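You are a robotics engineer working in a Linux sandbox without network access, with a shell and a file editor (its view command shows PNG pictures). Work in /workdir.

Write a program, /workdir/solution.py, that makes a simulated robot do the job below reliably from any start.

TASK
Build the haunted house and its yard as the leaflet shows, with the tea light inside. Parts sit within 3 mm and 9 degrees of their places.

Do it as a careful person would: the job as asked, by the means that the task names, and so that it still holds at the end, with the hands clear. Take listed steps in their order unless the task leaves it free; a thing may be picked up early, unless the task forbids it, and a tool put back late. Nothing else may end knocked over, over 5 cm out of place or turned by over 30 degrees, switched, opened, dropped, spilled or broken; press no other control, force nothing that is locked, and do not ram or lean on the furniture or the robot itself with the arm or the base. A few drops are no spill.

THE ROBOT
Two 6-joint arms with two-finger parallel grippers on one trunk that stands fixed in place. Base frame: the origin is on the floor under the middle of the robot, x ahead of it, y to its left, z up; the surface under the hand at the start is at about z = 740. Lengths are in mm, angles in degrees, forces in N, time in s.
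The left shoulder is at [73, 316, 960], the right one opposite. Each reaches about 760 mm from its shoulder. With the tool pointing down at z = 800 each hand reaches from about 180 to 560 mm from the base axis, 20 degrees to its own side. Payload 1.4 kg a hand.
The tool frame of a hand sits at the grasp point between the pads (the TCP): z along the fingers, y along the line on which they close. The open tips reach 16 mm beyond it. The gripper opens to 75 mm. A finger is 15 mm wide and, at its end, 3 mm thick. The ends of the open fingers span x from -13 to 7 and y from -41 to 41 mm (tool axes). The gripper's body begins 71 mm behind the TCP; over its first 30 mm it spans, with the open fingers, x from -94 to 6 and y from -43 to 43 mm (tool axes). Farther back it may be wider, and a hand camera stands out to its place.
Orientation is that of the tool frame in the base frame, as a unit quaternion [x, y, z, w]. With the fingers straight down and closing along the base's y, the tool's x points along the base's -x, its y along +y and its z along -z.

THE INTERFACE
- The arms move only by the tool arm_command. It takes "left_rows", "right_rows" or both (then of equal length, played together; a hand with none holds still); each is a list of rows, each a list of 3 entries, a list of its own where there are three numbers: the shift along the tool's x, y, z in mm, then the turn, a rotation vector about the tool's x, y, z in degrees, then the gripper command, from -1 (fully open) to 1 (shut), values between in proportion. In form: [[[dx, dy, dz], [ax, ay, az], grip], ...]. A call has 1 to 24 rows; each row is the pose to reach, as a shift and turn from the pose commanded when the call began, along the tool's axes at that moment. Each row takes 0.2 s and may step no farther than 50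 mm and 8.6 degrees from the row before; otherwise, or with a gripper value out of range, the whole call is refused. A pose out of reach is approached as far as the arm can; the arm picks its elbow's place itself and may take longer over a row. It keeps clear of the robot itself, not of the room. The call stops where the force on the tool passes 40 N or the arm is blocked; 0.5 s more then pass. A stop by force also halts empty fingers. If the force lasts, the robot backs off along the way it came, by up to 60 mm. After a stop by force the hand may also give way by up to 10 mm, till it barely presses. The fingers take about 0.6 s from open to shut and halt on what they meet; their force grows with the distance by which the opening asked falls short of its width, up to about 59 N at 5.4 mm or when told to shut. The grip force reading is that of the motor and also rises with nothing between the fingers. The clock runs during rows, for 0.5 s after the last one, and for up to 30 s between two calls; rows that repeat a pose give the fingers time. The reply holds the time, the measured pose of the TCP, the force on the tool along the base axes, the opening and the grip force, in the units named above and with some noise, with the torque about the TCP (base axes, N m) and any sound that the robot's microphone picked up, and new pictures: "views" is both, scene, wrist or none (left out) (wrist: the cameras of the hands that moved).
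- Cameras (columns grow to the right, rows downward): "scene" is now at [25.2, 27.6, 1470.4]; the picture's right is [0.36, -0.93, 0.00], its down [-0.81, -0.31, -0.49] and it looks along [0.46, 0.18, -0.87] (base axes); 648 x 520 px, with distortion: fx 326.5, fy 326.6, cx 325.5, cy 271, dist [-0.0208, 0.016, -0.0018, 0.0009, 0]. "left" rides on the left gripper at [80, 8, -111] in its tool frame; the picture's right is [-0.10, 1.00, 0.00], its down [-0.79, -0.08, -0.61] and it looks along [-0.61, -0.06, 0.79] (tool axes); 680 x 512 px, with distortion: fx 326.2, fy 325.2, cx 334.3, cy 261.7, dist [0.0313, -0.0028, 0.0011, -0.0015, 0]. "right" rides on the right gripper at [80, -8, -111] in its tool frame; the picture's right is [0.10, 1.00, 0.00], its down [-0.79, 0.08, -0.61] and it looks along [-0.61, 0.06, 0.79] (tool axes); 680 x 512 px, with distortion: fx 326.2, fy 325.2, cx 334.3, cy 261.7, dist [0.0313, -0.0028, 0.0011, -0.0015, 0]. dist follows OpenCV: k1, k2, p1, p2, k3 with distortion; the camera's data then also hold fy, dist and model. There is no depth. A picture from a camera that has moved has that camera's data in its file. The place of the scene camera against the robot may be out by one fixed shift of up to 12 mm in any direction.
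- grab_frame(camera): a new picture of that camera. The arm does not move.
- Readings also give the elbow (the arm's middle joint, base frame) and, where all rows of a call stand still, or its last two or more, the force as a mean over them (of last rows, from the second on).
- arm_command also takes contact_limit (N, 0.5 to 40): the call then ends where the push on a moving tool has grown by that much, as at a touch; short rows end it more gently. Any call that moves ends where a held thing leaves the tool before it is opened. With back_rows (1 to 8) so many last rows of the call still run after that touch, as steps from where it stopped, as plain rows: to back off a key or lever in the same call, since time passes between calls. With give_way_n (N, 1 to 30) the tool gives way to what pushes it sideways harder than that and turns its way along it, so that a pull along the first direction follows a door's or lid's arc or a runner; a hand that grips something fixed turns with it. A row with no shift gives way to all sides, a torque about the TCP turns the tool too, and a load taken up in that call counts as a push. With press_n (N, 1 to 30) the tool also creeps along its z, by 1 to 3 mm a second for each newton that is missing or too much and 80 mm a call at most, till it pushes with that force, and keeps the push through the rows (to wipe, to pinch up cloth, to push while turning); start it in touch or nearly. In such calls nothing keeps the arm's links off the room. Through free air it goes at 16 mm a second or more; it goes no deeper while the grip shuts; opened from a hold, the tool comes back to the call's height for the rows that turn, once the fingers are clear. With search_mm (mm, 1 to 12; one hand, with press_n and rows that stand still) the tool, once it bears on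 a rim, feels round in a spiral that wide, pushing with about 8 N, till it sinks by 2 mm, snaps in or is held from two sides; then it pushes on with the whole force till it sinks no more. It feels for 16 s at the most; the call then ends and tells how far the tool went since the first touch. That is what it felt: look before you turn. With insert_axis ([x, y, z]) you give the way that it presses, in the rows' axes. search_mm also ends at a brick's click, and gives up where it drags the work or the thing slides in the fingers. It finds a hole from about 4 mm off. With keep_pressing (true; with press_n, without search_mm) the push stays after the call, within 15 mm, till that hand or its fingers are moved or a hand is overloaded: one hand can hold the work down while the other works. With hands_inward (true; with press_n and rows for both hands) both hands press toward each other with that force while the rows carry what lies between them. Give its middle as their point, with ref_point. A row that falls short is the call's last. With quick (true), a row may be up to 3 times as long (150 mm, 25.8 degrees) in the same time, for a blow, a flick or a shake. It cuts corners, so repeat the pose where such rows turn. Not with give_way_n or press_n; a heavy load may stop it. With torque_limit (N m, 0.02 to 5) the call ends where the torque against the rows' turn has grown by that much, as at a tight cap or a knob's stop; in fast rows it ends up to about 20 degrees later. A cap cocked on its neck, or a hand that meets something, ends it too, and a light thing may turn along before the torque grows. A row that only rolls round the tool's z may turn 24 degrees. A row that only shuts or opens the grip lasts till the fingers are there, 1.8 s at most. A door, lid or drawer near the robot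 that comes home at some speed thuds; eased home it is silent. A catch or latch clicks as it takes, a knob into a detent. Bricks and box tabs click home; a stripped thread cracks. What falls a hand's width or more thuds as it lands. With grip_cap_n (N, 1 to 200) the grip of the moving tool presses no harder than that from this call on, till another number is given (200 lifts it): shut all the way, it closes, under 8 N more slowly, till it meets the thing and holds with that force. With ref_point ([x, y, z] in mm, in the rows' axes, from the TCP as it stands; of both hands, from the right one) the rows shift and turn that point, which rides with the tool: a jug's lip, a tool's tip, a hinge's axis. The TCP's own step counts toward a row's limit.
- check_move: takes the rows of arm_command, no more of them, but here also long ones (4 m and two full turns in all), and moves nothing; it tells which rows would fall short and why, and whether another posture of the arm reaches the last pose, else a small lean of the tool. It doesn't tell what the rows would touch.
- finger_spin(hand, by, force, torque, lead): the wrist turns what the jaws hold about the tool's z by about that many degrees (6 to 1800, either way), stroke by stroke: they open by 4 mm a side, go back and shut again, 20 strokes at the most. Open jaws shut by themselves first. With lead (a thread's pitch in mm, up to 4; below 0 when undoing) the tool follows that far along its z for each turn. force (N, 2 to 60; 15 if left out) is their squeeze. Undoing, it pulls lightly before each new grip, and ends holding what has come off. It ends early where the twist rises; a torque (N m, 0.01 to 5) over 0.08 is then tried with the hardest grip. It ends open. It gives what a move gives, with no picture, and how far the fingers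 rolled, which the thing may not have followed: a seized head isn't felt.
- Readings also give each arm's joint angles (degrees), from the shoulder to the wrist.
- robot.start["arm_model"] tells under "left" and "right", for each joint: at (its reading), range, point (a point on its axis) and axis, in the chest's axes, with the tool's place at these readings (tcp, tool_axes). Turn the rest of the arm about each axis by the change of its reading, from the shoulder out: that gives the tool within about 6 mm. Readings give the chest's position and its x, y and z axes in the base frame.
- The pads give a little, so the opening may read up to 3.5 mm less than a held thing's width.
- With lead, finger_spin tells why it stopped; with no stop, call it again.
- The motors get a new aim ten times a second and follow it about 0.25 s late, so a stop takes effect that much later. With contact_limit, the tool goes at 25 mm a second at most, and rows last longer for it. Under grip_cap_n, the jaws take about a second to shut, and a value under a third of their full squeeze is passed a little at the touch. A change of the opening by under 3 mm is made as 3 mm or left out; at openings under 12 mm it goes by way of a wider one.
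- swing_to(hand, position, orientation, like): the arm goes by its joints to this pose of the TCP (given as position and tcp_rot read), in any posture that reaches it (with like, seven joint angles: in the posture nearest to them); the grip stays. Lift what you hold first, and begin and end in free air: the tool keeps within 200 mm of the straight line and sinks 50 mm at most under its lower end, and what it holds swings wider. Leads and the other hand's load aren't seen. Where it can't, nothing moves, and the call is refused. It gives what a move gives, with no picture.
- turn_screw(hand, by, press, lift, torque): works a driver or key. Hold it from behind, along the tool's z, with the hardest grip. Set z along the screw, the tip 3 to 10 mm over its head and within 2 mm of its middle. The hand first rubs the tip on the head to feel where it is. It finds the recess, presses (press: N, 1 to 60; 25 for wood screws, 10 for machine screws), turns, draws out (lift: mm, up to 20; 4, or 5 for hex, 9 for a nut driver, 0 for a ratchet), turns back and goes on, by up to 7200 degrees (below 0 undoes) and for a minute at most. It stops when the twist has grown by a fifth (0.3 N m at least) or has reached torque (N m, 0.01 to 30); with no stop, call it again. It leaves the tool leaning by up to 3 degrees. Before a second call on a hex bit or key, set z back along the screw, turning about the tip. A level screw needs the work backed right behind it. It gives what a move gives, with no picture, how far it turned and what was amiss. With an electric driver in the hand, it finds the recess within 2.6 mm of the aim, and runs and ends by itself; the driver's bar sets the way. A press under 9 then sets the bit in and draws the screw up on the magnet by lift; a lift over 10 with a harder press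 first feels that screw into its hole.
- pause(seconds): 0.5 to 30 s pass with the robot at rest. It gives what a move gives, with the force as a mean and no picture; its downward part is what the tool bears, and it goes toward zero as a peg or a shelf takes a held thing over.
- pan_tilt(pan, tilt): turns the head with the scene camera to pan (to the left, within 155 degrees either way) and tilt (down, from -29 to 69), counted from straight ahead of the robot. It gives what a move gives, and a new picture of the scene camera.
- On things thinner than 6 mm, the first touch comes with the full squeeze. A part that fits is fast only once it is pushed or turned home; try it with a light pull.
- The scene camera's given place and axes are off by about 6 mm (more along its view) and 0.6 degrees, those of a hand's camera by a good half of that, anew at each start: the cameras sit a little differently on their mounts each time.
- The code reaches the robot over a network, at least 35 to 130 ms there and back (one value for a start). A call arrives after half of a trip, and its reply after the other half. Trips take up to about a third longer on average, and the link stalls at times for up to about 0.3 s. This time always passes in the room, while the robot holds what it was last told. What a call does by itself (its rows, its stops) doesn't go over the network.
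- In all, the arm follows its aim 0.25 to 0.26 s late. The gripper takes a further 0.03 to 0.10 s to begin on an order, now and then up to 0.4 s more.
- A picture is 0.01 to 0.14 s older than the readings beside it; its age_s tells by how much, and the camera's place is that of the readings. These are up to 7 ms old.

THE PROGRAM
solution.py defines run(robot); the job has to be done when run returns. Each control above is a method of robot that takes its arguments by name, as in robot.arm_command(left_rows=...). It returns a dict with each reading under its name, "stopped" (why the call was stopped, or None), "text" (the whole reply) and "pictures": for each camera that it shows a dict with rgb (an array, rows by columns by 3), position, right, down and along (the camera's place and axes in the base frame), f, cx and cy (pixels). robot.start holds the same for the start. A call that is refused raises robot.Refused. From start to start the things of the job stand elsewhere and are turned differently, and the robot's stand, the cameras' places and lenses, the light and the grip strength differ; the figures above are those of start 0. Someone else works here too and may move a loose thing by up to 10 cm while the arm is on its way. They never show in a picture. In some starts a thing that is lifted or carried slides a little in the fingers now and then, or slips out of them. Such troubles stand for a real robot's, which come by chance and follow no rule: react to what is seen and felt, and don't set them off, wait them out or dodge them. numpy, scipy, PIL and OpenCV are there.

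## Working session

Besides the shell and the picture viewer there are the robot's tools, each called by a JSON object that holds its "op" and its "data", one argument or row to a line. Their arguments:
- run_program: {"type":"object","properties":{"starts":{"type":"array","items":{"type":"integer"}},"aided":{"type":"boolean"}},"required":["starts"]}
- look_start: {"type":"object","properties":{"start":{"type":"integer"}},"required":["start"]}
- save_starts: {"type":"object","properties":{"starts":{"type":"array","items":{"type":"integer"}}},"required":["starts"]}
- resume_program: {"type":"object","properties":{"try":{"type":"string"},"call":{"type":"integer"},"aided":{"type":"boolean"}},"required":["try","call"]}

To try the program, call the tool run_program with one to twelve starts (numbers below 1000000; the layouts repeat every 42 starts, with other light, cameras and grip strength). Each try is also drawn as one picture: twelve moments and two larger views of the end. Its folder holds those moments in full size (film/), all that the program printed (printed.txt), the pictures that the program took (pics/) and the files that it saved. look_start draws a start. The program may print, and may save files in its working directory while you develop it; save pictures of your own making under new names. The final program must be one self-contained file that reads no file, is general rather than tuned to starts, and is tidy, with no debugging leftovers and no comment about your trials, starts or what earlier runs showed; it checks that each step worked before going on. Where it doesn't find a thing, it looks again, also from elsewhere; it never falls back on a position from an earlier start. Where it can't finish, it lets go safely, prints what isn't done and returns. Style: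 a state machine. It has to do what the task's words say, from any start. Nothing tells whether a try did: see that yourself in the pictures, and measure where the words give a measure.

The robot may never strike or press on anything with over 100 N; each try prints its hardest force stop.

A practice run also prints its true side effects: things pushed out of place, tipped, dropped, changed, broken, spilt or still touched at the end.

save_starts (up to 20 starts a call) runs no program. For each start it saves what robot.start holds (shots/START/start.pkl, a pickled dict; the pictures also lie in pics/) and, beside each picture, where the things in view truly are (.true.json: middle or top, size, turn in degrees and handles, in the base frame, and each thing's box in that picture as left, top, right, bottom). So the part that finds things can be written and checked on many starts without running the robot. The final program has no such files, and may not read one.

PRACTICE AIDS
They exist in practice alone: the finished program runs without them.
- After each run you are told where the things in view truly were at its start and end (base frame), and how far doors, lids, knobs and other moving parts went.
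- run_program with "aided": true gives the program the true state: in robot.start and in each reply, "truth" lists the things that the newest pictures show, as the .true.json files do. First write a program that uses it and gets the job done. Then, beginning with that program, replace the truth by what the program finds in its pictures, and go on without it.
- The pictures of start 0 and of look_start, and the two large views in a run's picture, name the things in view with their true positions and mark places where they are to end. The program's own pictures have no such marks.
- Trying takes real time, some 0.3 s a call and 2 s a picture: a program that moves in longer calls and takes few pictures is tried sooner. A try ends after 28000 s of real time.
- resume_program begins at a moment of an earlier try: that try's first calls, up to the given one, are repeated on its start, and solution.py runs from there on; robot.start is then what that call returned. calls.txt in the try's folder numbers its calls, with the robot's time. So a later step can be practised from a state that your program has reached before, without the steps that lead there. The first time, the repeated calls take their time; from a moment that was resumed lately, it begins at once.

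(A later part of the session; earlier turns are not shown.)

```bash
cd /workdir/dev; cat src/45_eyes.py src/50_moving.py src/65_finding.py
```

```text
class Eyes:
    def __init__(self, robot, belief, rng):
        self.robot, self.belief, self.rng = robot, belief, rng
        self.lenses = {camera: Lens(data) for camera, data in robot.start["pictures"].items()}

    def take(self, camera):
        return Picture(camera, self.robot.grab_frame(camera=camera)["pictures"][camera])

    def match(self, picture, edges, relation, least_share, floor=None):
        """Fit edges to a picture; None if they are not in view."""
        T, H, prior = self.belief.predict(relation)
        if len(edges) < 12 or edges.in_picture(picture, T)[2].sum() < 8:
            return None
        fit = fine_fit(picture, edges, T, prior, coarse_fit(picture, edges, T, prior, self.rng))
        fit.found, fit.lesson = fit.share > least_share and fit.surprise < 60, (relation, H, prior)
        if floor is not None:
            gained = inv(fit.covariance) - inv(prior)
            fit.covariance = inv(inv(prior) + gained @ inv(np.eye(6) + np.diag(np.square(floor)) @ gained))
        return fit

    def accept(self, fit):
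        if fit:
            self.belief.learn(*fit.lesson, fit.pose, fit.covariance)
        return fit

    def fingers(self, picture):
        hand = picture.camera
        return self.accept(self.match(picture, finger_edges(self.belief.arms[hand].opening),
                                      lambda x: inv(self.belief.mount(hand, x)), 0.5))

    def thing(self, picture, name, without=None, least_share=0.5):
        """Fit a thing, with the pieces that stand in it, where it is believed to be."""
        belief, room = self.belief, Room(self.belief)
        view = belief.camera(picture)
        names = [name] + [child for child in belief.children(name) if child != without]
        edges = Edges.join([room.edges_seen(part, view, picture.camera, picture).moved(
            inv(room.poses[name]) @ room.poses[part]) for part in names])
        return self.match(picture, edges, lambda x: inv(belief.camera(picture, x)) @ belief.pose(name, x),
                          least_share, [0.4] * 3 + [0.15] * 3 if len(names) > 1 else None)

    def find(self, picture, name, moves=None, frame=np.eye(4), without=None):
        """Learn where a thing is. If it fits poorly, it is also sought as far round as it may have moved."""
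        fit = self.thing(picture, name, without)
        if fit is not None and moves is not None and (fit.share < 0.75 or fit.surprise > 25):
            before = self.belief.P.copy()
            self.belief.loosen(name, moves, frame)
            wider = self.thing(picture, name, without)
            if wider and wider.share > fit.share + (0.1 if fit.surprise < 25 else -0.03):
                return self.accept(wider)
            self.belief.P = before
        return self.accept(fit)

    def likely_poses(self, picture, name, area, level, yaws, count, apart):
        """The upright poses within an area that fit a picture best, judged coarsely."""
        belief = self.belief
        view, middle = belief.camera(picture), np.mean(area, 0)
        parts = [(name, np.eye(4))] + [(child, belief.local(child)) for child in belief.children(name)]
        blur = 8 if kind_of(name) in ("base", "rack") else 4
        step = 0.65 * blur * norm(view[:3, 3] - (*middle, level)) / picture.focal[0]
        spots = np.array([shift(x, y, level) for x in np.arange(area[0][0], area[1][0], step)
                          for y in np.arange(area[0][1], area[1][1], step)])
        poses, scores = [], []
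        for yaw in yaws:
            eye = inv(flat(*middle, level, yaw)) @ view
            edges = Edges.join([facing_edges(SHAPES[kind_of(part)], (inv(local) @ eye)[:3, 3]).moved(local)
                                for part, local in parts])
            poses.append(spots @ turn(2, yaw))
            scores.append(edge_scores(picture, edges, inv(view) @ poses[-1], blur, 20 * blur))
        poses, scores, best = np.concatenate(poses), np.concatenate(scores), []
        for _ in range(count):
            best.append(poses[scores.argmax()])
            scores[norm(poses[:, :2, 3] - best[-1][:2, 3]) < apart] = -9
        return best

    def choose(self, picture, name, poses, spread, least_share=0.5):
        """Put a thing at the one of several poses where it fits the picture best; gives that fit."""
        belief, rated = self.belief, []
        before = belief.things[name].parent, belief.local(name), spread
        for pose in poses:
            belief.put(name, None, pose, spread)
            fit = self.thing(picture, name, least_share=least_share)
            if fit:
                rated.append((fit.share * min(fit.amount, 30), fit, pose))
        if not rated:
            belief.put(name, *before)
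            return None
        _, fit, pose = max(rated, key=lambda entry: entry[0])
        belief.put(name, None, pose, spread)
        return self.accept(fit)

    def viewpoints(self, hand, target, distances, count=5000, elevations=(12, 90)):
        """Reachable tool poses from which the hand's camera has a point in its clear field."""
        rng, mount = self.rng, camera_mount(hand)
        rise = np.degrees(np.arcsin(rng.uniform(*np.sin(np.radians(elevations)), count)))
        views = (shift(*target) @ turn(2, rng.uniform(0, 360, count)) @ turn(0, 90 + rise)
                 @ twist(np.outer(-rng.uniform(*distances, count), np.eye(6)[2]))
                 @ turn(2, rng.uniform(0, 360, count)) @ turn(0, -rng.uniform(8, 20, count)))
        tools = views @ inv(mount)
        postures = self.belief.postures(hand, tools)
        good = slack(postures) > 7
        return tools[good], views[good], postures[good]

    def best_views(self, hand, target, names, distances, elevations=(12, 90), facing=None, alone=False):
        """Free tool poses that show the named things, the most telling first."""
        room = Room(self.belief)
        tools, views, postures = self.viewpoints(hand, target, distances, elevations=elevations)
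        effort = norm((postures - room.postures[hand]) * (1, 1, 1, 0.5, 0.5, 0.3)) / 100
        aslant = 0 if facing is None else 1 - abs(unit(views[:, :3, 3] - target) @ facing)
        order = np.argsort(0.5 * effort + 2 * aslant + self.rng.uniform(0, 1, len(tools)))
        free = []
        for batch in np.array_split(order[:600], 12):
            if len(free) < 24 and len(batch):
                free += list(batch[room.clearance(hand, tools[batch], alone=alone, rough=True) > 20])
        rated = []
        for i in free[:24]:
            room.suppose(hand, tools[i])
            gain = sum(self.gain(room, name, views[i], hand) for name in names)
            rated.append((gain - effort[i], i))
        return [tools[i] for _, i in sorted(rated, reverse=True)]

    def gain(self, room, name, view, camera):
        """How much a picture would tell about where a thing is."""
        lens, T = self.lenses[camera], inv(view) @ room.poses[name]
        edges = room.edges_seen(name, view, camera, lens)
        if len(edges) < 12:
            return -5.0
        _, normals, weights = edges.in_picture(lens, T)
        J = np.einsum("ni,nia->na", normals, pixel_jacobian(lens, edges, T))
        J *= np.maximum(self.belief.spread(name), [0.3] * 3 + [0.1] * 3)
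        return np.linalg.slogdet(np.eye(6) + (J.T * weights) @ J / (0.35 + weights.sum() / 300))[1] / 2
# --------------------------------------------------------------------------
# Moving the arms
# --------------------------------------------------------------------------

STICTION = np.array([0.09, 0.42, 0.22, 0.2, 0.1, 0.3])  # how far each joint trails its command while it moves
STIFFNESS = np.array([80, 80, 80, 12, 10, 10]) * 1000 * math.pi / 180  # N mm per degree


class Trouble(Exception):
    """A step did not go as it should."""


class NoRoute(Trouble):
    """An arm cannot get there; nothing has moved."""


def between(A, B, step=49.0, turn_step=8.4):
    """Poses on the straight way from A to B, without A."""
    d = untwist(inv(A) @ B)
    count = max(1, math.ceil(norm(d[:3]) / step), math.ceil(norm(d[3:]) / turn_step))
    return ramp(A, B, count)


def ramp(A, B, count):
    return list(A @ twist(np.arange(1, count + 1)[:, None] / count * untwist(inv(A) @ B)))


class Arms:
    def __init__(self, robot, belief, rng):
        self.robot, self.belief, self.rng = robot, belief, rng
        belief.read(robot.start)
        self.aims = {hand: arm.reading for hand, arm in belief.arms.items()}
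        self.grips = {hand: -1.0 for hand in SIDE}

    def play(self, hand, aims, **options):
        """Lead a hand through poses given as the arm reads them."""
        aims = [pose for A, B in zip([self.aims[hand], *aims], aims) for pose in between(A, B)]
        for first in range(0, len(aims), 24):
            some = aims[first:first + 24]
            steps = untwist(inv(self.aims[hand]) @ np.array(some))
            rows = [[step[:3].tolist(), step[3:].tolist(), self.grips[hand]] for step in steps]
            reply = self.robot.arm_command(**{hand + "_rows": rows}, **options)
            self.belief.read(reply)
            stop = reply["stopped"] or next((reply[key] for key in reply if "reach" in key), None)
            self.aims[hand] = self.belief.arms[hand].reading if stop else some[-1]
            if stop:
                raise Trouble(f"the {hand} arm stopped: {stop}")

    def set_opening(self, hand, opening):
        """The jaws go to this opening with the hand's next move."""
        self.grips[hand] = 1 - 2 * opening / FULL_OPENING

    def jaws(self, hand, opening, **options):
        self.set_opening(hand, opening)
        self.play(hand, [self.aims[hand]] * 2, **options)

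    def posture_for(self, hand, goal):
        posture = self.belief.posture(hand, goal)
        if slack(posture) < -1:
            raise NoRoute(f"a pose is out of the {hand} arm's reach")
        return posture

    def travel(self, hand, posture, insist=False, step=45.0):
        """Go to a posture round all obstacles; if it insists, also by a narrow way."""
        room = Room(self.belief)
        room.openings[hand] = max(room.openings[hand], (1 - self.grips[hand]) * FULL_OPENING / 2)
        route = room.route(hand, posture, self.rng) or insist and room.route(hand, posture, self.rng, 4.0)
        if not route:
            raise NoRoute(f"no free way for the {hand} arm")
        aims, last = [], np.nan_to_num(backward(hand, self.aims[hand]))
        for q in route:
            fine = forward(hand, last + np.linspace(0, 1, 41)[:, None] * (q - last))
            distances, angles = gap(fine[:-1], fine[1:])
            along = np.r_[0, np.cumsum(np.maximum(distances / step, angles / 7.5))]
            parts = np.interp(np.linspace(0, along[-1], math.ceil(along[-1]) + 2)[1:], along, np.linspace(0, 1, 41))
            aims += list(forward(hand, last + parts[:, None] * (q - last)))
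            aims.append(aims[-1])
            last = q
        self.play(hand, aims)

    def park(self, hand, posture=PARKED):
        if abs(self.belief.arms[hand].joints - posture).max() > 3:
            self.travel(hand, posture, posture is PARKED)

    def go(self, hand, goal, then=()):
        """Travel to a true tool pose. The other arm makes way for it, and for the poses that follow."""
        posture, other = self.posture_for(hand, goal), OTHER[hand]
        for aside in (self.belief.arms[other].joints, HOME, PARKED):
            room = Room(self.belief).suppose(other, self.belief.tools(other, aside))
            if aside is PARKED or room.from_other_arm(hand, np.array([goal, *then])).min() > 22:
                try:
                    self.park(other, aside)
                    return self.travel(hand, posture, aside is PARKED)
                except NoRoute:
                    if aside is PARKED:
                        raise

    def lead(self, hand, goal):
        """The command that brings the tool to a true pose in spite of the joints' friction."""
        wanted = self.posture_for(hand, goal)
        missing = wanted - backward(hand, self.belief.arms[hand].reading)
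        return forward(hand, wanted + STICTION * np.clip(missing / 0.08, -1, 1))

    def slide(self, hand, *goals, step=15.0):
        """Go straight to each of some true tool poses."""
        aims = [self.aims[hand]]
        for goal in goals:
            aims += between(aims[-1], self.lead(hand, goal), step, 3.0)
        self.play(hand, aims[1:])

    def settle(self, hand, goal, tolerance, frame=np.eye(4), tries=4):
        """Correct the tool's pose until a frame that rides on it is where it should be."""
        for _ in range(tries):
            if (abs(untwist(inv(goal @ frame) @ self.belief.pose(hand) @ frame)[:3]) < tolerance).all():
                return
            self.slide(hand, goal)

    def bearing(self, hand, goal, force, point):
        """The command under which the tool, held at a true pose, exerts a force at a point."""
        wanted = self.posture_for(hand, goal)
        moved = apply(forward(hand, wanted + np.vstack([np.zeros(6), 0.01 * np.eye(6)])), apply(inv(goal), [point]))[:, 0]
        torques = (moved[1:] - moved[0]) @ force / math.radians(0.01)
        return forward(hand, wanted + torques / STIFFNESS)

    def relax(self, hand):
        """Stop pushing, and stay where the arm is."""
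        self.play(hand, ramp(self.aims[hand], self.belief.arms[hand].reading, 2))
# --------------------------------------------------------------------------
# Finding the things
# --------------------------------------------------------------------------

TABLE = np.array([(200, -560), (700, 600)])
NOWHERE = shift(z=-500)
IN_SLOT = [0.5, 0.2, 0.2, 0.5, 0.2, 0.2]
LOOSE_IN_PLACE = np.array([1.5, 1.5, 2.5, 3, 2.5, 2])
BOARD_MOVES, LOOSE_MOVES = [8, 8, 0, 0, 0, 4], [6, 6, 2, 3, 3, 7]


@dataclass
class Search:
    """How a thing is sought in a picture from afar."""
    side: tuple  # the range of y where it is sought first
    yaws: range
    candidates: int
    spread: list
    alike: tuple = (np.eye(4),)  # poses in which it looks much the same


RACK_YAWS, ROOF_ALIKE = range(-114, -65, 6), (np.eye(4), flat(9, 0, 0, 180))
SEARCHES = {
    "base": Search((-200, 300), range(0, 360, 8), 2, [8, 8, 0.1, 0.05, 0.05, 4], tuple(turn(2, [0, 90, 180, 270]))),
    "left rack": Search((100, 560), RACK_YAWS, 3, [8, 8, 0.1, 0.05, 0.05, 4]),
    "right rack": Search((-480, 0), RACK_YAWS, 3, [8, 8, 0.1, 0.05, 0.05, 4]),
    "left roof board": Search((-480, 100), range(0, 180, 12), 4, [5, 5, 3, 4, 4, 7], ROOF_ALIKE),
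    "right roof board": Search((-480, 100), range(0, 180, 12), 4, [5, 5, 3, 4, 4, 7], ROOF_ALIKE),
    "tea light": Search((-520, 100), range(1), 6, [4, 4, 5, 6, 6, 0]),
}


class Missing(Trouble):
    """A thing is not where it was."""

    def __init__(self, name):
        super().__init__(f"the {name} is not where it was")
        self.name = name


def tilt_of(pose):
    return math.degrees(math.acos(min(1.0, pose[2, 2])))


class Finder:
    def __init__(self, robot, belief, arms, eyes):
        self.robot, self.belief, self.arms, self.eyes = robot, belief, arms, eyes
        for name in SEARCHES:
            belief.put(name, None, NOWHERE, [0] * 6)
        for name, spot in STOCK.items():
            belief.put(name, spot.board, spot.place, IN_SLOT)
        belief.keep_out = [(np.eye(4), np.array([(200, -900, 0), (1200, 900, 885.0)]))]
        self.behind, self.front = None, None

    def search(self, picture, name, widely):
        """Seek a thing in one picture: near where it last was, or else on its side of the table."""
        search, last = SEARCHES[name], self.belief.pose(name)
        area, yaws = np.c_[TABLE[:, 0], search.side], search.yaws
        if widely:
            area, yaws = TABLE, range(0, 360, yaws.step) if len(yaws) > 1 else yaws
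        elif last[2, 3] > 0:
            area = last[:2, 3] + [[-130], [130]]
            yaws = heading(last) + np.arange(-42, 43, 6) if name in RACKS else yaws
        poses = self.eyes.likely_poses(picture, name, area, TOP - 4 * (name == "tea light"), yaws, search.candidates, 40)
        others = np.array([self.belief.pose(other)[:3, 3] for other in LOOSE if other != name])
        poses = [pose @ alike for pose in poses for alike in search.alike
                 if name in BOARDS or norm(others - pose[:3, 3]).min() > 45]
        return self.eyes.choose(picture, name, poses, search.spread)

    def overviews(self):
        """Pictures of the whole table: from the head with the arms out of its way, then from elsewhere."""
        for hand in SIDE:
            self.arms.park(hand)
        yield self.eyes.take("scene")
        for pan in (0, -25, 25):
            yield Picture("scene", self.robot.pan_tilt(pan=pan, tilt=58)["pictures"]["scene"])
        for hand in SIDE:
            self.arms.park(hand, np.array([15, 0, 75, 90, 90, 0.0]))
            yield self.eyes.take(hand)
            self.arms.park(hand)

    def survey(self, names):
        """Find things from afar; gives those that were not found."""
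        for attempt, picture in enumerate(self.overviews()):
            for name in (name for name in BOARDS if name not in names):
                self.eyes.find(picture, name, BOARD_MOVES)
            names = [name for name in names if not self.search(picture, name, attempt > 0)]
            if not names:
                break
        if not set(names) & set(BOARDS):
            self.fence_in()
        return names

    def fence_in(self):
        """Keep the arms high wherever other things may stand: behind the boards and beside the kit."""
        corners = {name: footprint(name, self.belief.pose(name)) for name in SEARCHES if self.belief.pose(name)[2, 3] > 0}
        if self.behind is None:
            x, y = np.mean([self.belief.pose(rack)[:2, 3] for rack in RACKS], 0)
            self.front = min(corners[rack][:, 0].min() for rack in RACKS)
            self.behind = [(self.belief.pose("left rack"), np.array([(-200, 160, -50), (170, 500, 115.0)])),
                           (np.eye(4), np.array([(x + 215, -1200, 0), (1200, 1200, 1050)]))]
        across = np.concatenate(list(corners.values()))[:, 1]
        self.belief.keep_out = self.behind + [(np.eye(4), np.array([(200, low, 0), (1200, high, 860.0)])) for low, high in (
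            (across.max() + 120, 1200), (-1200, across.min() - 120))]

    def view(self, hand, views):
        """Take a picture from the first of some tool poses that the hand can get to."""
        for tool in views[:5]:
            try:
                self.arms.go(hand, tool)
                return self.eyes.take(hand)
            except NoRoute:
                continue
        return None

    def boards_in(self, picture, without=None):
        return {name: self.eyes.find(picture, name, BOARD_MOVES, without=without) for name in BOARDS}

    def calibrate(self, hand, wanted=4):
        """Learn an arm's errors from pictures of its fingers and of the base in unlike postures."""
        used, good = [self.belief.arms[hand].joints], 0
        for _ in range(wanted + 3):
            tools, _, postures = self.eyes.viewpoints(hand, self.belief.pose("base")[:3, 3], (250, 340), elevations=(42, 90))
            unlike = np.min([norm((postures - q) * (0.5, 1, 1, 1, 1, 0.5)) for q in used], 0)
            tools = tools[np.argsort(abs(unlike - 60) + norm(postures - used[-1]) / 8)[:100]]
            picture = self.view(hand, tools[Room(self.belief).clearance(hand, tools, alone=True, rough=True) > 27])
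            if picture is None:
                continue
            used.append(self.belief.arms[hand].joints)
            if good < 2:
                self.eyes.fingers(picture)
            good += bool(self.boards_in(picture)["base"])
            if good == wanted:
                return
        raise Missing("base")

    def close_views(self, name, count, distances=(170, 250), elevations=(45, 90)):
        """Pictures of a thing from nearby, by the nearer hand first."""
        middle = apply(self.belief.pose(name), SKINS[kind_of(name)]).mean(0)
        for hand in sorted(SIDE, key=lambda hand: -SIDE[hand] * middle[1]):
            for _ in range(count):
                picture = self.view(hand, self.eyes.best_views(hand, middle, [name], distances, elevations, alone=True))
                if picture is not None:
                    yield picture

    def examine(self, name):
        """A close look at a loose thing, which may lie either way round, and aslant on a board's edge."""
        search, last = SEARCHES[name], self.belief.pose(name)
        level = [flat(*last[:2, 3], TOP + 0.5, heading(last)) @ alike for alike in search.alike]
        aslant = [pose @ shift(z=10) @ turn(2, way) @ turn(0, 20) @ turn(2, -way) @ shift(z=-10)
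                  for pose in level for way in range(0, 360, 60)]
        lower = [shift(z=-BOARD) @ pose for pose in level]
        for picture in self.close_views(name, 2):
            self.boards_in(picture)
            spread = np.multiply(search.spread, (1, 1, 1.5, 1.2, 1.2, 1))
            fit = self.eyes.choose(picture, name, level, spread, 0.75) or self.eyes.choose(picture, name, level + lower + aslant, spread, 0.6)
            if fit:
                pose = self.belief.pose(name)
                support = min((TABLE_Z, TOP), key=lambda z: abs(z - pose[2, 3]))
                if tilt_of(pose) < 6 and abs(pose[2, 3] - support) < 5:
                    self.belief.put(name, None, flat(*pose[:2, 3], support, heading(pose)), np.multiply(spread, 0.3))
                    self.eyes.find(picture, name)
                return
        raise Missing(name)

    def offset(self, picture, name):
        """How far a piece is seen from the place it was put in: distance and angle, or None if it is not seen."""
        belief = self.belief
        if not self.eyes.find(picture, belief.things[name].parent, BOARD_MOVES, without=name):
            return None
        before = belief.x.copy(), belief.P.copy()
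        belief.loosen(name, LOOSE_IN_PLACE * (1, 1, 1, 1, 1, name != "tea light"))
        fit = self.eyes.find(picture, name)
        middle = shift(*SKINS[kind_of(name)].mean(0))
        offset = gap(belief.things[name].nominal @ middle, belief.local(name) @ middle)
        belief.x, belief.P = before
        return offset if fit else None

    def confirm(self, name, cameras):
        """Whether a piece sits where it was put, by pictures from where the hands are and, if need be, from elsewhere."""
        against = 0
        for picture in itertools.chain(map(self.eyes.take, cameras), self.close_views(name, 2, (170, 300), (20, 70))):
            offset = self.offset(picture, name)
            if offset is not None and offset[0] < 2.9 and offset[1] < 6:
                self.eyes.find(picture, name)
                return True
            against += offset is not None
            if against > 1:
                break
        return False
```

```bash
cd /workdir/dev; cat src/60_planning.py
```

```text
# --------------------------------------------------------------------------
# Planning: which hand takes a piece, how, and whether it is set down on the way
# --------------------------------------------------------------------------

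BACK_OFF, HOVER = 32.0, 13.0  # from a grasp along the fingers; over a joint
TAKING_GAP, LEAVING_GAP = 17.0, 9.5  # how much wider than the piece the jaws open
STOP_COST, SLIDE_COST, NO_WAY = 5.0, 6.0, 60.0
OUTLIERS = block((-94, 6), (-46, 46), (-66,)) + block((95,), (-22, 22), (-105,)) + block((-80, -8), (-36, 36), (-170,))
LAY_BYS = [Spot(board, flat(x, y, 0, yaw), "flat", 0) for board, x, y, yaw in (
    ("base", 55, -62, 90), ("base", 0, -62, 90), ("base", -55, -62, 90), ("base", 72, -50, 0), ("base", 72, 45, 0),
    ("right rack", -70, -70, 0), ("right rack", 0, -70, 0), ("right rack", 70, -70, 0))]


def strain(margin, least, ample):
    """Cost of a small margin: nothing if it is ample, infinite below the least."""
    return np.where(margin < least, np.inf, 4 * np.clip((ample - margin) / (ample - least), 0, 1)**2)


def jaw_gap(grasp, taking):
    return min(grasp.width + (TAKING_GAP if taking else LEAVING_GAP), FULL_OPENING)


class Station:
    """One hand with one piece at one pose: what each grasp costs there.

    Each grasp may be used in a few manners: when taking, with the plate leaning by its play in the slot;
    when leaving, hooked in from either side.
    """

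    def __init__(self, room, name, hand, spot, pose, taking):
        self.room, self.name, self.hand, self.spot, self.pose, self.taking = room, name, hand, spot, pose, taking
        self.grasps, self.board = GRASPS[kind_of(name)], room.poses.get(spot.board, np.eye(4))
        if taking:
            self.manners = (0.0, 2.5, -2.5) if spot.joint == "slot" else (0.0,)
        else:
            self.manners = (0,) if spot.joint in ("lap", "flat") else (1, -1)
        self.tightness = np.full((len(self.grasps), len(self.manners)), np.nan)

    @cached_property
    def tools(self):
        """Tool poses in the room, by grasp, manner and moment."""
        grips, mouth, tools = np.array([grasp.pose for grasp in self.grasps]), shift(z=self.spot.stroke), []
        for manner in self.manners:
            seat = self.board @ self.pose @ turn(0, manner * self.taking)
            moments = [seat @ grips, seat @ grips @ shift(z=-BACK_OFF), seat @ mouth @ shift(z=HOVER) @ grips]
            if manner and not self.taking:
                edge, draw, lean, dip = hooking(self.name, self.spot.joint, manner)
                moments += [seat @ mouth @ leaning(edge, lean, dip, offset) @ grips
                            for offset in ((0, 0, -2), (0, -3 * draw, HOVER))]
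            tools.append(np.stack(moments, 1))
        return np.stack(tools, 1)

    def reach_after(self, move):
        """Cost of the reach, by grasp and manner, if the board were moved so."""
        tools = move @ self.tools
        least = slack(self.room.belief.postures(self.hand, tools)).min(2)
        from_trunk = box_distance(apply(tools, OUTLIERS), ROBOT_BOXES[0]).min((2, 3))
        return (strain(least, 1.0 if self.taking else 2.0, 9.0) + strain(from_trunk, 4, 20)
                + np.abs(self.manners) * self.taking * 0.6)

    @cached_property
    def reach(self):
        return self.reach_after(np.eye(4))

    def costs(self, move=None):
        """Cost of each grasp in its best manner; too low for those not yet measured."""
        reach = self.reach if move is None else self.reach_after(move)
        return (reach + np.where(np.isnan(self.tightness), 0, self.tightness)).min(1)

    def measure(self, index):
        """Work out how much room a grasp leaves round the hand and the arm."""
        if np.isnan(self.tightness[index, 0]):
            tools = self.tools[index]
            least = self.room.emptied().clearance(self.hand, tools.reshape(-1, 4, 4), jaw_gap(self.grasps[index], self.taking),
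                                                  [self.name], alone=True).reshape(len(tools), -1).min(1)
            self.tightness[index] = strain(least, 0.4, 1.5) if self.spot.joint == "recess" else strain(least, 2.0, 9.0)

    def manner(self, index):
        self.measure(index)
        return self.manners[(self.reach[index] + self.tightness[index]).argmin()]


@dataclass
class Hop:
    """A piece is taken at one station and left at another."""
    cost: float
    index: int  # of the grasp
    start: Station
    end: Station


def best_hop(pairs, bar=NO_WAY, tried=()):
    """The cheapest hop between pairs of stations, each pair with an extra cost; rather not a grasp already tried."""
    def totals(start, end, extra):
        habit = [grasp.cost + 2.0 * tried.count((start.hand, i)) for i, grasp in enumerate(start.grasps)]
        return start.costs() + end.costs() + extra + habit

    pairs = [pair for pair in pairs if pair[0].hand == pair[1].hand and np.isfinite(pair[0].costs()).any()]
    table = np.array([totals(*pair) for pair in pairs] or [[np.inf]])
    while table.min() < bar:
        row, index = np.unravel_index(table.argmin(), table.shape)
        start, end, extra = pairs[row]
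        end.measure(index)
        if np.isfinite(end.costs()[index]):
            start.measure(index)
        cost = totals(start, end, extra)[index]
        if cost <= table[row, index]:
            return Hop(cost, index, start, end)
        table[row, index] = cost
    return None


class Ways:
    """The ways to take a piece to its place: directly, or by setting it down once where it can be held anew."""

    def __init__(self, room, spots, name):
        self.room, self.spots, self.name, source = room, spots, name, spots[name]
        source = replace(source, place=inv(room.poses.get(source.board, np.eye(4))) @ room.poses[name])
        self.source = self.stations(source, source.place, True)
        self.goal = [station for pose in poses_at(LEAFLET[name], name) for station in self.stations(LEAFLET[name], pose, False)]

    def stations(self, spot, pose, taking):
        return [Station(self.room, self.name, hand, spot, pose, taking) for hand in SIDE]

    def to_goal(self, starts):
        """A plate keeps the face that it showed in its rack to the front, if that comes cheap."""
        return [(start, end, 0.5 * (end.pose[:3, 0] @ end.spot.place[:3, 0] < 0)) for start in starts for end in self.goal]

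    def stops(self):
        """Free spots where the piece can be set down for a while, those that both hands reach well first."""
        room, name = self.room, self.name
        taken = [spot for other, spot in self.spots.items() if other != name]
        spots = LAY_BYS if name in LOOSE else [
            spot for owner, spot in [*LEAFLET.items(), *STOCK.items()]
            if spot.joint == "slot" and spot is not LEAFLET[name] and spot not in taken and half_foot(owner) >= half_foot(name)]
        for spot in sorted(spots, key=lambda spot: norm((room.poses[spot.board] @ spot.place)[:2, 3] - (330, 0))):
            for pose in poses_at(spot, name):
                skin = apply(room.poses[spot.board] @ pose, SKINS[kind_of(name)]) + (0, 0, 4)
                if room.distances(skin, [name, spot.board]).min() > 3:
                    yield spot, pose

    def by_stop(self, tried=(), bar=NO_WAY, onward=True):
        best = None
        for spot, pose in self.stops():
            first = best_hop(itertools.product(self.source, self.stations(spot, pose, False), [STOP_COST]), bar, tried)
            rest = first and onward and best_hop(self.to_goal(self.stations(spot, pose, True)), bar - first.cost)
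            if rest or first and not onward:
                best = replace(first, cost=first.cost + (rest.cost if rest else 0))
                bar = best.cost - 1
                if bar < STOP_COST + 2.5:
                    break
        return best

    def best(self, tried=()):
        """The first hop of the best way, with the cost of the whole way; None if there is none."""
        direct = best_hop(self.to_goal(self.source), tried=tried)
        if direct and direct.cost < STOP_COST + 3 or not (self.served(self.source) and self.served(self.goal)):
            return direct
        return self.by_stop(tried, direct.cost - 1 if direct else NO_WAY) or direct

    @staticmethod
    def served(stations):
        """Whether any grasp will do at one end of the way."""
        return best_hop((station, station, 0) for station in stations) is not None

    def estimate(self, moves):
        """A quick and hopeful guess of the cost, if some boards were moved."""
        def by_hand(stations):
            costs = [station.costs(moves.get(station.spot.board)) for station in stations]
            return np.reshape(costs, (-1, len(SIDE), len(costs[0]))).min(0)

        habit = np.array([grasp.cost for grasp in self.source[0].grasps])
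        source, goal = by_hand(self.source) + habit, by_hand(self.goal)
        return min((source + goal).min(), STOP_COST + 2 + min(source.min(), NO_WAY) + min((goal + habit).min(), NO_WAY))


def footprint(name, pose):
    box = SHAPES[kind_of(name)][0].box
    return apply(pose, block(box[:, 0], box[:, 1], (0,)))[[0, 2, 3, 1], :2]


def apart(a, b):
    """The widest gap between two convex outlines along one of their sides' normals; negative if they overlap."""
    normals = unit(np.vstack([np.roll(outline, 1, 0) - outline for outline in (a, b)])) @ [[0, 1], [-1, 0]]
    a, b = a @ normals.T, b @ normals.T
    return np.maximum(a.min(0) - b.max(0), b.min(0) - a.max(0)).max()


@dataclass
class Slide:
    """A board is drawn over the table to a new pose."""
    cost: float
    board: str
    goal: np.ndarray
    handle: Hop = None


class Planner:
    def __init__(self, belief, spots):
        self.belief, self.spots, self.slid = belief, spots, Counter()

    def next_hop(self, name, tried, aside=False):
        ways = Ways(Room(self.belief), self.spots, name)
        hop = ways.by_stop(tried, onward=False) if aside else ways.best(tried)
        if hop is None:
            raise Trouble(f"no way to move the {name}")
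        return hop

    def end_for(self, hop):
        """Where a held piece goes: as planned if that is still in reach, else to its place or to a stop."""
        ways, hand = Ways(Room(self.belief), self.spots, hop.end.name), hop.end.hand
        stops = (station for spot, pose in ways.stops() for station in ways.stations(spot, pose, False))
        for end in itertools.chain(ways.stations(hop.end.spot, hop.end.pose, False), ways.goal, stops):
            if end.hand == hand:
                end.measure(hop.index)
                if np.isfinite(end.costs()[hop.index]):
                    return end
        return hop.end

    def in_the_way(self, name):
        """A loose thing that lies where this piece is to go, or None."""
        room = Room(self.belief)
        skin = apply(room.poses["base"] @ LEAFLET[name].place, SKINS[kind_of(name)])
        for other in (other for other in LOOSE if other != name and self.spots[other] is not LEAFLET[other]):
            if room.distances(skin + (0, 0, 15), [thing for thing in room.poses if thing != other]).min() < 8:
                return other
        return None

    def all_ways(self, room, todo):
        """The ways for the pieces still to do, each in the room as it will be at its turn."""
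        spots, ways = self.spots, []
        for name in todo:
            ways.append(Ways(room, spots, name))
            room, spots = room.with_poses({name: room.poses["base"] @ LEAFLET[name].place}), spots | {name: LEAFLET[name]}
        return ways

    def passing(self, board, goal):
        """A board's outlines on its way to a pose."""
        return [footprint(board, pose) for pose in ramp(self.belief.pose(board), goal, 3)]

    def swept(self, slide):
        """The loose things that a sliding board would meet."""
        lying = [name for name in LOOSE if self.spots[name].board != slide.board and slide.board != "right rack"]
        return [name for name in lying if min(apart(outline, footprint(name, self.belief.pose(name)))
                                              for outline in self.passing(slide.board, slide.goal)) < 6]

    def slides(self, board, shifts, turns, front):
        """The slides on which a board neither meets another nor leaves the table."""
        here, slides = self.belief.pose(board), []
        others = [footprint(name, self.belief.pose(name)) for name in BOARDS if name != board]
        least = [min(4.0, apart(footprint(board, here), other)) - 0.1 for other in others]
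        for (x, y), yaw in itertools.product(shifts, turns):
            slide = Slide(SLIDE_COST * (1 + 3 * self.slid[board]), board, flat(here[0, 3] + x, here[1, 3] + y, TOP, heading(here) + yaw))
            if slide.goal[0, 3] > front + 50 and all(apart(outline, other) > room for outline in self.passing(board, slide.goal)
                                                     for other, room in zip(others, least)):
                overhang = max(0.0, front + 110 - slide.goal[0, 3])
                slide.cost += STOP_COST * len(self.swept(slide)) + math.hypot(x, y) / 60 + abs(yaw) / 20 + overhang / 15
                slides.append(slide)
        return slides

    def handle(self, slide):
        """The best way to hold a board all along a slide: by itself or by a plate that stands in it."""
        room, best = Room(self.belief), None
        rooms = room, room.moved(slide.board, slide.goal)
        for name in [slide.board] if slide.board == "base" else self.belief.children(slide.board):
            spot = Spot(slide.board, inv(room.poses[slide.board]) @ room.poses[name], "flat", 0)
            pairs = [(*(Station(each, name, hand, spot, spot.place, True) for each in rooms), norm(spot.place[:2, 3]) / 60)
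                     for hand in SIDE]
            best = best_hop(pairs, best.cost if best else NO_WAY) or best
        return best

    def best_slide(self, slides, ways, costs, todo):
        """The slide that makes the rest of the job cheapest; None if the board is best left."""
        room, best, bar = Room(self.belief), None, sum(costs)
        hard = [ways[i] for i in np.argsort(costs)[::-1][:7]]
        guesses = [slide.cost + sum(way.estimate({slide.board: slide.goal @ inv(room.poses[slide.board])}) for way in hard)
                   for slide in slides]
        judged = []
        for slide in (slides[i] for i in np.argsort(guesses)):
            if len(judged) == (3 if bar < NO_WAY else 8):
                break
            if any(gap(slide.goal, goal)[0] + 1.5 * gap(slide.goal, goal)[1] < 38 for goal in judged):
                continue
            slide.handle = self.handle(slide)
            if slide.handle:
                judged.append(slide.goal)
                total, after = slide.cost, self.all_ways(room.moved(slide.board, slide.goal), todo)
                for i in np.argsort(costs)[::-1]:
                    total += self.cost(after[i]) if total < bar else 0
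                if total < bar:
                    best, bar = slide, total
        return best

    def cost(self, ways):
        hop = ways.best()
        return hop.cost if hop else NO_WAY * (3 - ways.served(ways.source) - ways.served(ways.goal))

    def arrangement(self, todo, front):
        """The next slide that is worth while, or None."""
        ways = self.all_ways(Room(self.belief), todo)
        costs = [self.cost(way) for way in ways]
        for rack in (rack for rack in RACKS if not self.slid[rack]):
            if any(self.spots[way.name].board == rack and not way.served(way.source) for way in ways):
                shifts = [(x, y) for x in (-20, -38) for y in (-15, 0, 15)]
                slide = self.best_slide(self.slides(rack, shifts, (-6, 0, 6), front), ways, costs, todo)
                if slide:
                    return slide
        if self.slid["base"] > 2 or max(costs) < 12 + 10 * self.slid["base"]:
            return None
        shifts = itertools.product(range(60, -220, -30), range(-60, 61, 20))
        return self.best_slide(self.slides("base", shifts, range(-20, 21, 10), front), ways, costs, todo)
```

```bash
cd /workdir/dev; cat src/70_skills.py src/80_job.py
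```

```text
# --------------------------------------------------------------------------
# Skills: taking hold, measuring what is held, fitting it, letting go
# --------------------------------------------------------------------------

IN_FINGERS = np.array([0.7, 0.2, 0.7, 0.3, 0.7, 0.3])  # doubt about a held piece, in the tool's axes
SLIPS = np.array([1.0, 0, 1.0, 0, 1.5, 0])  # how it may slide there
SEATED, LAID = [0.3, 0.3, 0.15, 0.6, 0.2, 0.4], [1.5, 1.5, 0.3, 0.3, 0.3, 1.5]
NUDGED = np.array([1.0, 1.0, 0, 0, 0, 0.5])
LANDINGS = [(-1.5, -3.3), (-1.5, -5.0), (-0.3, -3.3), (-3.0, -4.5), (-1.5, -1.8), (-0.5, -6.0)]  # along, across
SOFT_GRIP, FULL_GRIP = 25, 200


class Dropped(Trouble):
    """The hand has lost what it held."""


class Hand:
    """One hand at work on one thing."""

    def __init__(self, finder, side, name, grasp):
        self.finder, self.belief, self.arms, self.eyes = finder, finder.belief, finder.arms, finder.eyes
        self.side, self.name, self.grasp = side, name, grasp

    def holds(self):
        return self.belief.things[self.name].parent == self.side

    def check_grip(self):
        if abs(self.belief.arms[self.side].opening + 1 - self.grasp.width) > 1.8 + 0.07 * self.grasp.width:
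            raise Dropped(f"the {self.name} is not between the fingers")

    def tool_for(self, pose):
        """Where the tool is when the held piece is at this pose."""
        return pose @ inv(self.belief.local(self.name))

    def way_out(self, tool):
        """A straight way or two from a grasp to free air: along the fingers, then up."""
        room, ways = Room(self.belief), []
        opening = (1 - self.arms.grips[self.side]) * FULL_OPENING / 2
        for back, up in itertools.product((0, 20, 40, 60, 85), (0, 25, 50, 80, 110)):
            way = [tool @ shift(z=-back), shift(z=up) @ tool @ shift(z=-back)]
            if back + up > 35 and slack(self.belief.postures(self.side, np.array(way))).min() > 1:
                passed = np.array(between(tool, way[0], 12) + between(*way, 12))
                free = room.clearance(self.side, passed, opening, alone=True)
                ways.append((math.hypot(back, up) / 8 + 1.2 * up / 50 - min(free[-1], 18) - 5 * min(free.min(), 4), way))
        if not ways:
            raise NoRoute(f"no way to the {self.name}")
        return min(ways, key=lambda entry: entry[0])[1]

    def sight(self):
        """Find the thing, or the board it stands in, in the hand's own picture."""
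        picture = self.eyes.take(self.side)
        self.eyes.fingers(picture)
        board = self.belief.things[self.name].parent or self.name
        if board in LOOSE:
            self.finder.boards_in(picture)
        if not self.eyes.find(picture, board, LOOSE_MOVES if board in LOOSE else BOARD_MOVES):
            return False
        if board != self.name:
            self.eyes.find(picture, self.name)
        return True

    def take_hold(self, lean):
        def grip():
            return self.belief.pose(self.name) @ turn(0, lean) @ self.grasp.pose

        self.arms.set_opening(self.side, jaw_gap(self.grasp, True))
        planned = grip()
        corner, start = self.way_out(planned)
        self.arms.go(self.side, start, [corner, planned])
        if not self.sight():
            raise Missing(self.belief.things[self.name].parent or self.name)
        if gap(planned, grip())[0] > 12:
            raise Trouble(f"the {self.name} has moved")
        self.arms.slide(self.side, grip() @ inv(planned) @ corner, grip())
        self.sight()
        self.arms.settle(self.side, grip(), (2.0, 0.9, 2.0))
        self.arms.jaws(self.side, 0, grip_cap_n=SOFT_GRIP if self.name == "tea light" else FULL_GRIP)
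        self.check_grip()

    def attach(self):
        """The pads have centred the piece and set it square between them."""
        off = untwist(inv(self.belief.pose(self.side)) @ self.belief.pose(self.name) @ self.grasp.pose)
        self.belief.put(self.name, self.side, twist(off * (1, 0, 1, 0, 1, 0)) @ inv(self.grasp.pose), [0] * 6)
        self.belief.loosen(self.name, IN_FINGERS, self.grasp.pose)

    def draw_out(self, spot, height):
        """Lift the piece straight out of its joint."""
        up = (self.belief.pose(spot.board) @ spot.place)[:3, 2] if spot.board else np.array([0, 0, 1.0])
        self.arms.slide(self.side, shift(*height * up) @ self.belief.pose(self.side), step=6)
        self.check_grip()

    def let_go(self):
        self.arms.relax(self.side)
        self.arms.jaws(self.side, jaw_gap(self.grasp, False), grip_cap_n=FULL_GRIP)

    def withdraw(self):
        self.arms.slide(self.side, *self.way_out(self.belief.pose(self.side)), step=12)

    def drag(self, board, goal):
        """Slide a board over the table."""
        here = self.belief.pose(board)
        hold, pull = inv(here) @ self.belief.pose(self.side), unit(goal[:3, 3] - here[:3, 3])
        force = (2.0 if board == "base" else 4.0) * pull + (0, 0, 0.7)
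        self.arms.play(self.side, [self.arms.bearing(self.side, pose @ hold, force, pose[:3, 3])
                                   for pose in [here] + between(here, goal, 10, 2.5)])
        self.let_go()
        moved = self.belief.pose(self.side) @ inv(hold)
        self.belief.put(board, None, flat(*moved[:2, 3], TOP, heading(moved)), [2.5, 2.5, 0.1, 0.05, 0.05, 1.5])
        self.withdraw()


class Fitting:
    """A held piece is fitted at a spot, watched by the other hand's camera."""

    def __init__(self, hand, spot, pose, manner):
        self.hand, self.spot, self.pose, self.manner = hand, spot, pose, manner
        self.belief, self.arms, self.eyes = hand.belief, hand.arms, hand.eyes
        self.side, self.name, self.watcher = hand.side, hand.name, None
        self.landing = LANDINGS[0]

    def seat(self):
        """Where the piece is to end; a cross-lap follows the pieces that it goes onto."""
        belief, mouth, offset = self.belief, self.pose @ shift(z=self.spot.stroke), np.zeros(3)
        for mate in self.spot.mates:
            moved = inv(mouth) @ belief.local(mate) @ inv(belief.things[mate].nominal) @ mouth
            offset[:2] += np.clip(moved[:2, 3], -2.5, 2.5) / len(self.spot.mates)
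        return belief.pose(self.spot.board) @ self.pose @ shift(*offset)

    def state(self):
        """The piece's offsets and turns from its seat."""
        return untwist(inv(self.seat()) @ self.belief.pose(self.name))

    def tool(self, relative):
        return self.hand.tool_for(self.seat() @ relative)

    def leaning(self, along, across, height, lean=None):
        """A pose at the joint's mouth; `across` counts toward the wall that the edge is drawn against."""
        if not self.manner:
            return shift(z=self.spot.stroke + height)
        edge, draw, full_lean, dip = hooking(self.name, self.spot.joint, self.manner)
        lean, dip = (full_lean, dip) if lean is None else (math.copysign(lean, full_lean), 0)
        return shift(z=self.spot.stroke) @ leaning(edge, lean, dip, (along * bool(dip), across * draw, height))

    def push(self, relative, force):
        """The command that holds the piece at a pose and has it push with a force, in the seat's axes."""
        seat = self.seat()
        point = apply(seat @ relative, [(0, 0, 0)])[0]
        return self.arms.bearing(self.side, self.tool(relative), seat[:3, :3] @ force, point)

    def arrive(self):
        self.arms.go(self.side, self.tool(self.leaning(*self.landing, HOVER)), [self.tool(np.eye(4))])
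        self.hand.check_grip()

    def post_watcher(self):
        """The other hand goes where it sees the piece's face and the board, clear of all that is to come."""
        other, piece, seated = OTHER[self.side], self.belief.pose(self.name), self.tool(np.eye(4))
        busy = np.array([self.belief.pose(self.side), seated, seated @ shift(z=-60), shift(z=70) @ seated])
        middle = apply(np.array([piece, self.seat()]), SKINS[kind_of(self.name)]).mean((0, 1))
        views = self.eyes.best_views(other, middle, [self.name, self.name, self.spot.board], (160, 360),
                                     facing=None if self.name in LOOSE else piece[:3, 1])
        self.watcher = None
        for view in views[:8]:
            if Room(self.belief).suppose(other, view).from_other_arm(self.side, busy).min() > 10:
                try:
                    self.arms.travel(other, self.arms.posture_for(other, view))
                    self.watcher = other
                    return
                except NoRoute:
                    continue

    def look(self):
        """Pictures of the piece and its joint; tells by how many cameras the board and the piece were seen."""
        seen = Counter()
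        for camera in filter(None, (self.watcher, self.side)):
            picture = self.eyes.take(camera)
            seen["board"] += bool(self.eyes.find(picture, self.spot.board, BOARD_MOVES))
            for mate in self.spot.mates:
                self.eyes.find(picture, mate)
            seen[camera] += bool(self.eyes.find(picture, self.name, 6 * SLIPS, self.hand.grasp.pose))
        return seen

    def measure(self):
        """Make sure of where the piece sits in the fingers and where its joint is."""
        self.belief.loosen(self.name, SLIPS, self.hand.grasp.pose)
        self.belief.loosen(self.spot.board, NUDGED)
        for attempt in range(3):
            if attempt or self.watcher is None:
                self.post_watcher()
            seen = self.look()
            if seen["board"] and (seen[self.watcher] or seen[self.side] and (attempt or self.name in LOOSE)):
                return
        if not seen["board"]:
            raise Missing(self.spot.board)

    def hover(self, relative, tolerance, point=(0, 0, 0)):
        self.arms.slide(self.side, self.tool(relative))
        self.arms.settle(self.side, self.tool(relative), tolerance, self.belief.local(self.name) @ shift(*point), 3)

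    def follow(self, *legs):
        """Go through commands, each reached in its number of rows."""
        aims = [self.arms.aims[self.side]]
        for aim, rows in legs:
            aims += ramp(aims[-1], aim, rows)
        self.arms.play(self.side, aims[1:])
        self.hand.check_grip()

    def wiggle(self, relative, press, sideways):
        """Press, and rub round in a figure of eight."""
        self.follow(*((self.push(relative @ turn(2, 0.9 * math.cos(3 * phase)),
                                 (0.6 * sideways * math.sin(2 * phase), sideways * math.sin(phase), -press)), 1)
                      for phase in np.linspace(0, 2 * math.pi, 13)))

    def press_home(self, press):
        """Press the piece down where it is, upright; tells whether it is home."""
        for _ in range(2):
            x, y = np.clip(self.state()[:2], -1.5, 1.5)
            self.follow((self.push(shift(x, y), (0, 0, -press)), 3))
            if self.state()[2] < 1.5:
                return True
            self.wiggle(shift(x, y), press + 0.5, 0.6 * press)
        return self.state()[2] < 1.5

    def hook(self):
        """Dip the leading edge into the joint, draw it against the far wall, and right the piece there."""
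        edge, draw, _, dip = hooking(self.name, self.spot.joint, self.manner)
        pull = np.array([0.6 * bool(dip), {"slot": 1.7, "pegs": 1.4, "recess": 0.8}[self.spot.joint] * draw, 0])
        self.hover(self.leaning(*self.landing, 3), (1.3, 1.3, 2.5), edge)
        landed = self.arms.lead(self.side, self.tool(self.leaning(*self.landing, -4)))
        self.follow((landed, 2), (landed, 1), (self.push(self.leaning(0, 0.3, -1.2), pull - (0, 0, 2.7)), 5))
        hooked = self.state()[2]
        self.follow((self.push(self.leaning(0, 0.3, -3, 3.0), pull * (0.8, 0.5, 0) - (0, 0, 3.3)), 5))

        def sunk():
            return self.state()[2] < max(self.spot.stroke - 3.2, hooked - 2.8)

        for sideways in (1.2, 1.9):
            if sunk() or norm(self.state()[:2]) > 4.5:
                break
            self.wiggle(self.leaning(0, 0, -3, 2.0), 3.3, sideways)
        return sunk() and self.press_home(2.7)

    def lower(self):
        """Lower the piece in short steps; where it is held up, centre it anew, and then rub it in."""
        stroke, stalls = self.spot.stroke, 0
        press = 1.5 if self.name == "bat" else 3.0
        self.hover(shift(z=stroke + 4), (0.9, 0.7, 2.5))
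        while self.state()[2] > 1.5:
            wanted = max(self.state()[2] - 9, -2.0)
            self.arms.slide(self.side, self.tool(shift(z=wanted)), step=5)
            self.hand.check_grip()
            height = self.state()[2]
            if height < max(wanted + 3.5, 1.5):
                continue
            stalls += 1
            if stalls > 5:
                return False
            if height < stroke - 4 and (height < TAB + 1.5 or stalls > 2):
                self.wiggle(shift(z=height), press, 0.3 * press + 0.35 * stalls)
            else:
                self.hover(shift(z=height + 3), 9.0)
                self.belief.loosen(self.spot.board, NUDGED)
                self.look()
                self.hover(shift(z=height + 3), (0.6, 0.6, 2.5))
        return True

    def set_down(self):
        self.follow((self.arms.lead(self.side, self.tool(np.eye(4))), 3), (self.push(np.eye(4), (0, 0, -2.0)), 2))
        return self.state()[2] < 3

    def insert(self, attempt):
        """Tells whether the piece went home, by feel and by sight."""
        self.landing = LANDINGS[attempt % len(LANDINGS)]
        home = (self.set_down if self.spot.joint == "flat" else self.hook if self.manner else self.lower)()
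        self.belief.loosen(self.spot.board, NUDGED * np.clip(norm(self.state()[:2]), 1, 3))
        if not home:
            return False
        self.belief.loosen(self.name, SLIPS, self.hand.grasp.pose)
        self.look()
        return self.state()[2] < 3 and norm(self.state()[:2]) < (8 if self.spot.joint == "flat" else 3.5)

    def back_out(self):
        self.arms.relax(self.side)
        self.hand.draw_out(self.spot, max(self.spot.stroke + 12 - self.state()[2], 4))
        self.arms.slide(self.side, self.tool(self.leaning(*self.landing, HOVER)))

    def release(self):
        self.hand.let_go()
        if self.spot.joint == "flat":
            pose = inv(self.belief.pose(self.spot.board)) @ self.belief.pose(self.name)
            self.belief.put(self.name, self.spot.board, flat(*pose[:2, 3], 0, heading(pose)), LAID)
        else:
            self.belief.put(self.name, self.spot.board, self.pose, SEATED)
        self.hand.withdraw()
# --------------------------------------------------------------------------
# The job, as a state machine
# --------------------------------------------------------------------------

MOST_TROUBLES, MOST_FITTINGS = 6, 6  # for one piece


class State(Enum):
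    SURVEY = auto()
    CALIBRATE = auto()
    ARRANGE = auto()
    PLAN = auto()
    PICK = auto()
    CARRY = auto()
    FIT = auto()
    CHECK = auto()
    RECOVER = auto()
    INSPECT = auto()
    FINISH = auto()
    END = auto()


class Job:
    def __init__(self, robot):
        rng = np.random.default_rng(1)
        self.robot, self.belief = robot, Belief()
        self.arms, self.eyes = Arms(robot, self.belief, rng), Eyes(robot, self.belief, rng)
        self.finder = Finder(robot, self.belief, self.arms, self.eyes)
        self.spots = STOCK | {name: LYING for name in LOOSE}
        self.planner = Planner(self.belief, self.spots)
        self.todo, self.undone = list(LEAFLET), []
        self.missing, self.unexamined, self.uncalibrated = list(SEARCHES), set(LOOSE), list(SIDE)
        self.arranged, self.inspections = False, 0
        self.troubles, self.attempts, self.tried = Counter(), Counter(), {name: [] for name in LEAFLET}
        self.slide = self.hop = self.hand = self.fitting = self.trouble = None

    def run(self):
        state = State.SURVEY
        while state is not State.END:
            state = self.step(state)

    def step(self, state):
        try:
            return getattr(self, state.name.lower())()
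        except (Trouble, self.robot.Refused) as trouble:
            print(f"{state.name.lower()}: {trouble}")
            self.trouble = trouble
            self.troubles[self.current()] += 1
            if self.troubles[self.current()] > MOST_TROUBLES + 4:
                return State.END if state is State.FINISH else State.FINISH
            return State.RECOVER

    def current(self):
        return self.todo[0] if self.todo else None

    def holding(self):
        return self.hand is not None and self.hand.holds()

    def give_up(self, name):
        """Leave a piece out, and with it those that rest on it."""
        if name in self.todo:
            self.todo.remove(name)
            self.undone.append(name)
        for other in (other for other, spot in LEAFLET.items() if name in spot.mates):
            self.give_up(other)

    def survey(self):
        self.unexamined |= set(self.missing) & set(LOOSE)
        self.missing = self.finder.survey(self.missing)
        if set(self.missing) & set(BOARDS):
            print("not found:", ", ".join(self.missing))
            return State.FINISH
        for name in self.missing:
            self.unexamined.discard(name)
            self.give_up(name)
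        self.missing = []
        return State.CARRY if self.holding() else State.CALIBRATE

    def calibrate(self):
        while self.uncalibrated:
            self.finder.calibrate(self.uncalibrated[0])
            self.uncalibrated.pop(0)
        for name in sorted(self.unexamined):
            self.finder.examine(name)
            self.unexamined.discard(name)
        return State.PLAN if self.arranged else State.ARRANGE

    def arrange(self):
        """Draw the base, or a rack, nearer where the arms could not do the rest well."""
        self.slide = self.slide or self.planner.arrangement(self.todo, self.finder.front)
        if self.slide is None:
            self.arranged = True
            return State.PLAN
        for name in self.planner.swept(self.slide):
            self.hop = self.planner.next_hop(name, self.tried[name], aside=True)
            return State.PICK
        slide, self.slide = self.slide, None
        start = slide.handle.start
        self.hand = Hand(self.finder, start.hand, start.name, start.grasps[slide.handle.index])
        self.hand.take_hold(0)
        self.planner.slid[slide.board] += 1
        self.hand.drag(slide.board, slide.goal)
        if not self.hand.sight():
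            raise Missing(slide.board)
        self.unexamined |= {name for name in LOOSE if slide.board == "right rack"}
        return State.CALIBRATE

    def plan(self):
        if self.troubles[self.current()] >= MOST_TROUBLES:
            self.give_up(self.current())
        if not self.todo:
            return State.INSPECT
        name = self.planner.in_the_way(self.current())
        self.hop = self.planner.next_hop(name or self.current(), self.tried[name or self.current()], aside=bool(name))
        return State.PICK

    def pick(self):
        start, index = self.hop.start, self.hop.index
        self.hand = Hand(self.finder, start.hand, start.name, start.grasps[index])
        self.tried[start.name].append((start.hand, index))
        self.hand.take_hold(start.manner(index))
        self.hand.attach()
        self.hand.draw_out(start.spot, start.spot.stroke + HOVER)
        return State.CARRY

    def carry(self):
        end = self.planner.end_for(self.hop)
        self.fitting = Fitting(self.hand, end.spot, end.pose, end.manner(self.hop.index))
        self.fitting.arrive()
        return State.FIT

    def fit(self):
        for _ in range(MOST_FITTINGS):
            self.fitting.measure()
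            self.attempts[self.hand.name, self.fitting.spot] += 1
            if self.fitting.insert(self.attempts[self.hand.name, self.fitting.spot] - 1):
                self.spots[self.hand.name] = self.fitting.spot
                self.fitting.release()
                return State.CHECK
            self.fitting.back_out()
        raise Trouble(f"the {self.hand.name} does not go in")

    def check(self):
        name, fitting = self.hand.name, self.fitting
        if not self.finder.confirm(name, [camera for camera in (fitting.watcher, fitting.side) if camera]):
            self.belief.loosen(name, LOOSE_IN_PLACE)
            raise Trouble(f"the {name} does not sit in its place")
        if fitting.spot is LEAFLET[name]:
            self.todo.remove(name)
        return State.PLAN if self.arranged else State.ARRANGE

    def recover(self):
        if self.holding():
            try:
                self.hand.check_grip()
            except Dropped:
                self.belief.put(self.hand.name, None, NOWHERE, [0] * 6)
                self.give_up(self.hand.name)
        if self.hand is not None and not self.holding() and self.arms.grips[self.hand.side] == 1:
            self.hand.let_go()
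            self.hand.withdraw()
        if isinstance(self.trouble, Missing):
            self.missing = [name for name in SEARCHES if name == self.trouble.name or name in self.missing]
        if self.missing:
            return State.SURVEY
        if self.holding():
            return State.CARRY if self.troubles[self.current()] < MOST_TROUBLES else State.FINISH
        return State.CALIBRATE

    def inspect(self):
        return State.FINISH

    def finish(self):
        if self.holding():
            self.hand.let_go()
        for hand in SIDE:
            self.arms.park(hand)
        if self.undone + self.todo:
            print("Not done:", ", ".join(self.undone + self.todo))
        else:
            print("The haunted house and its yard are built.")
        return State.END


def run(robot):
    Job(robot).run()
```

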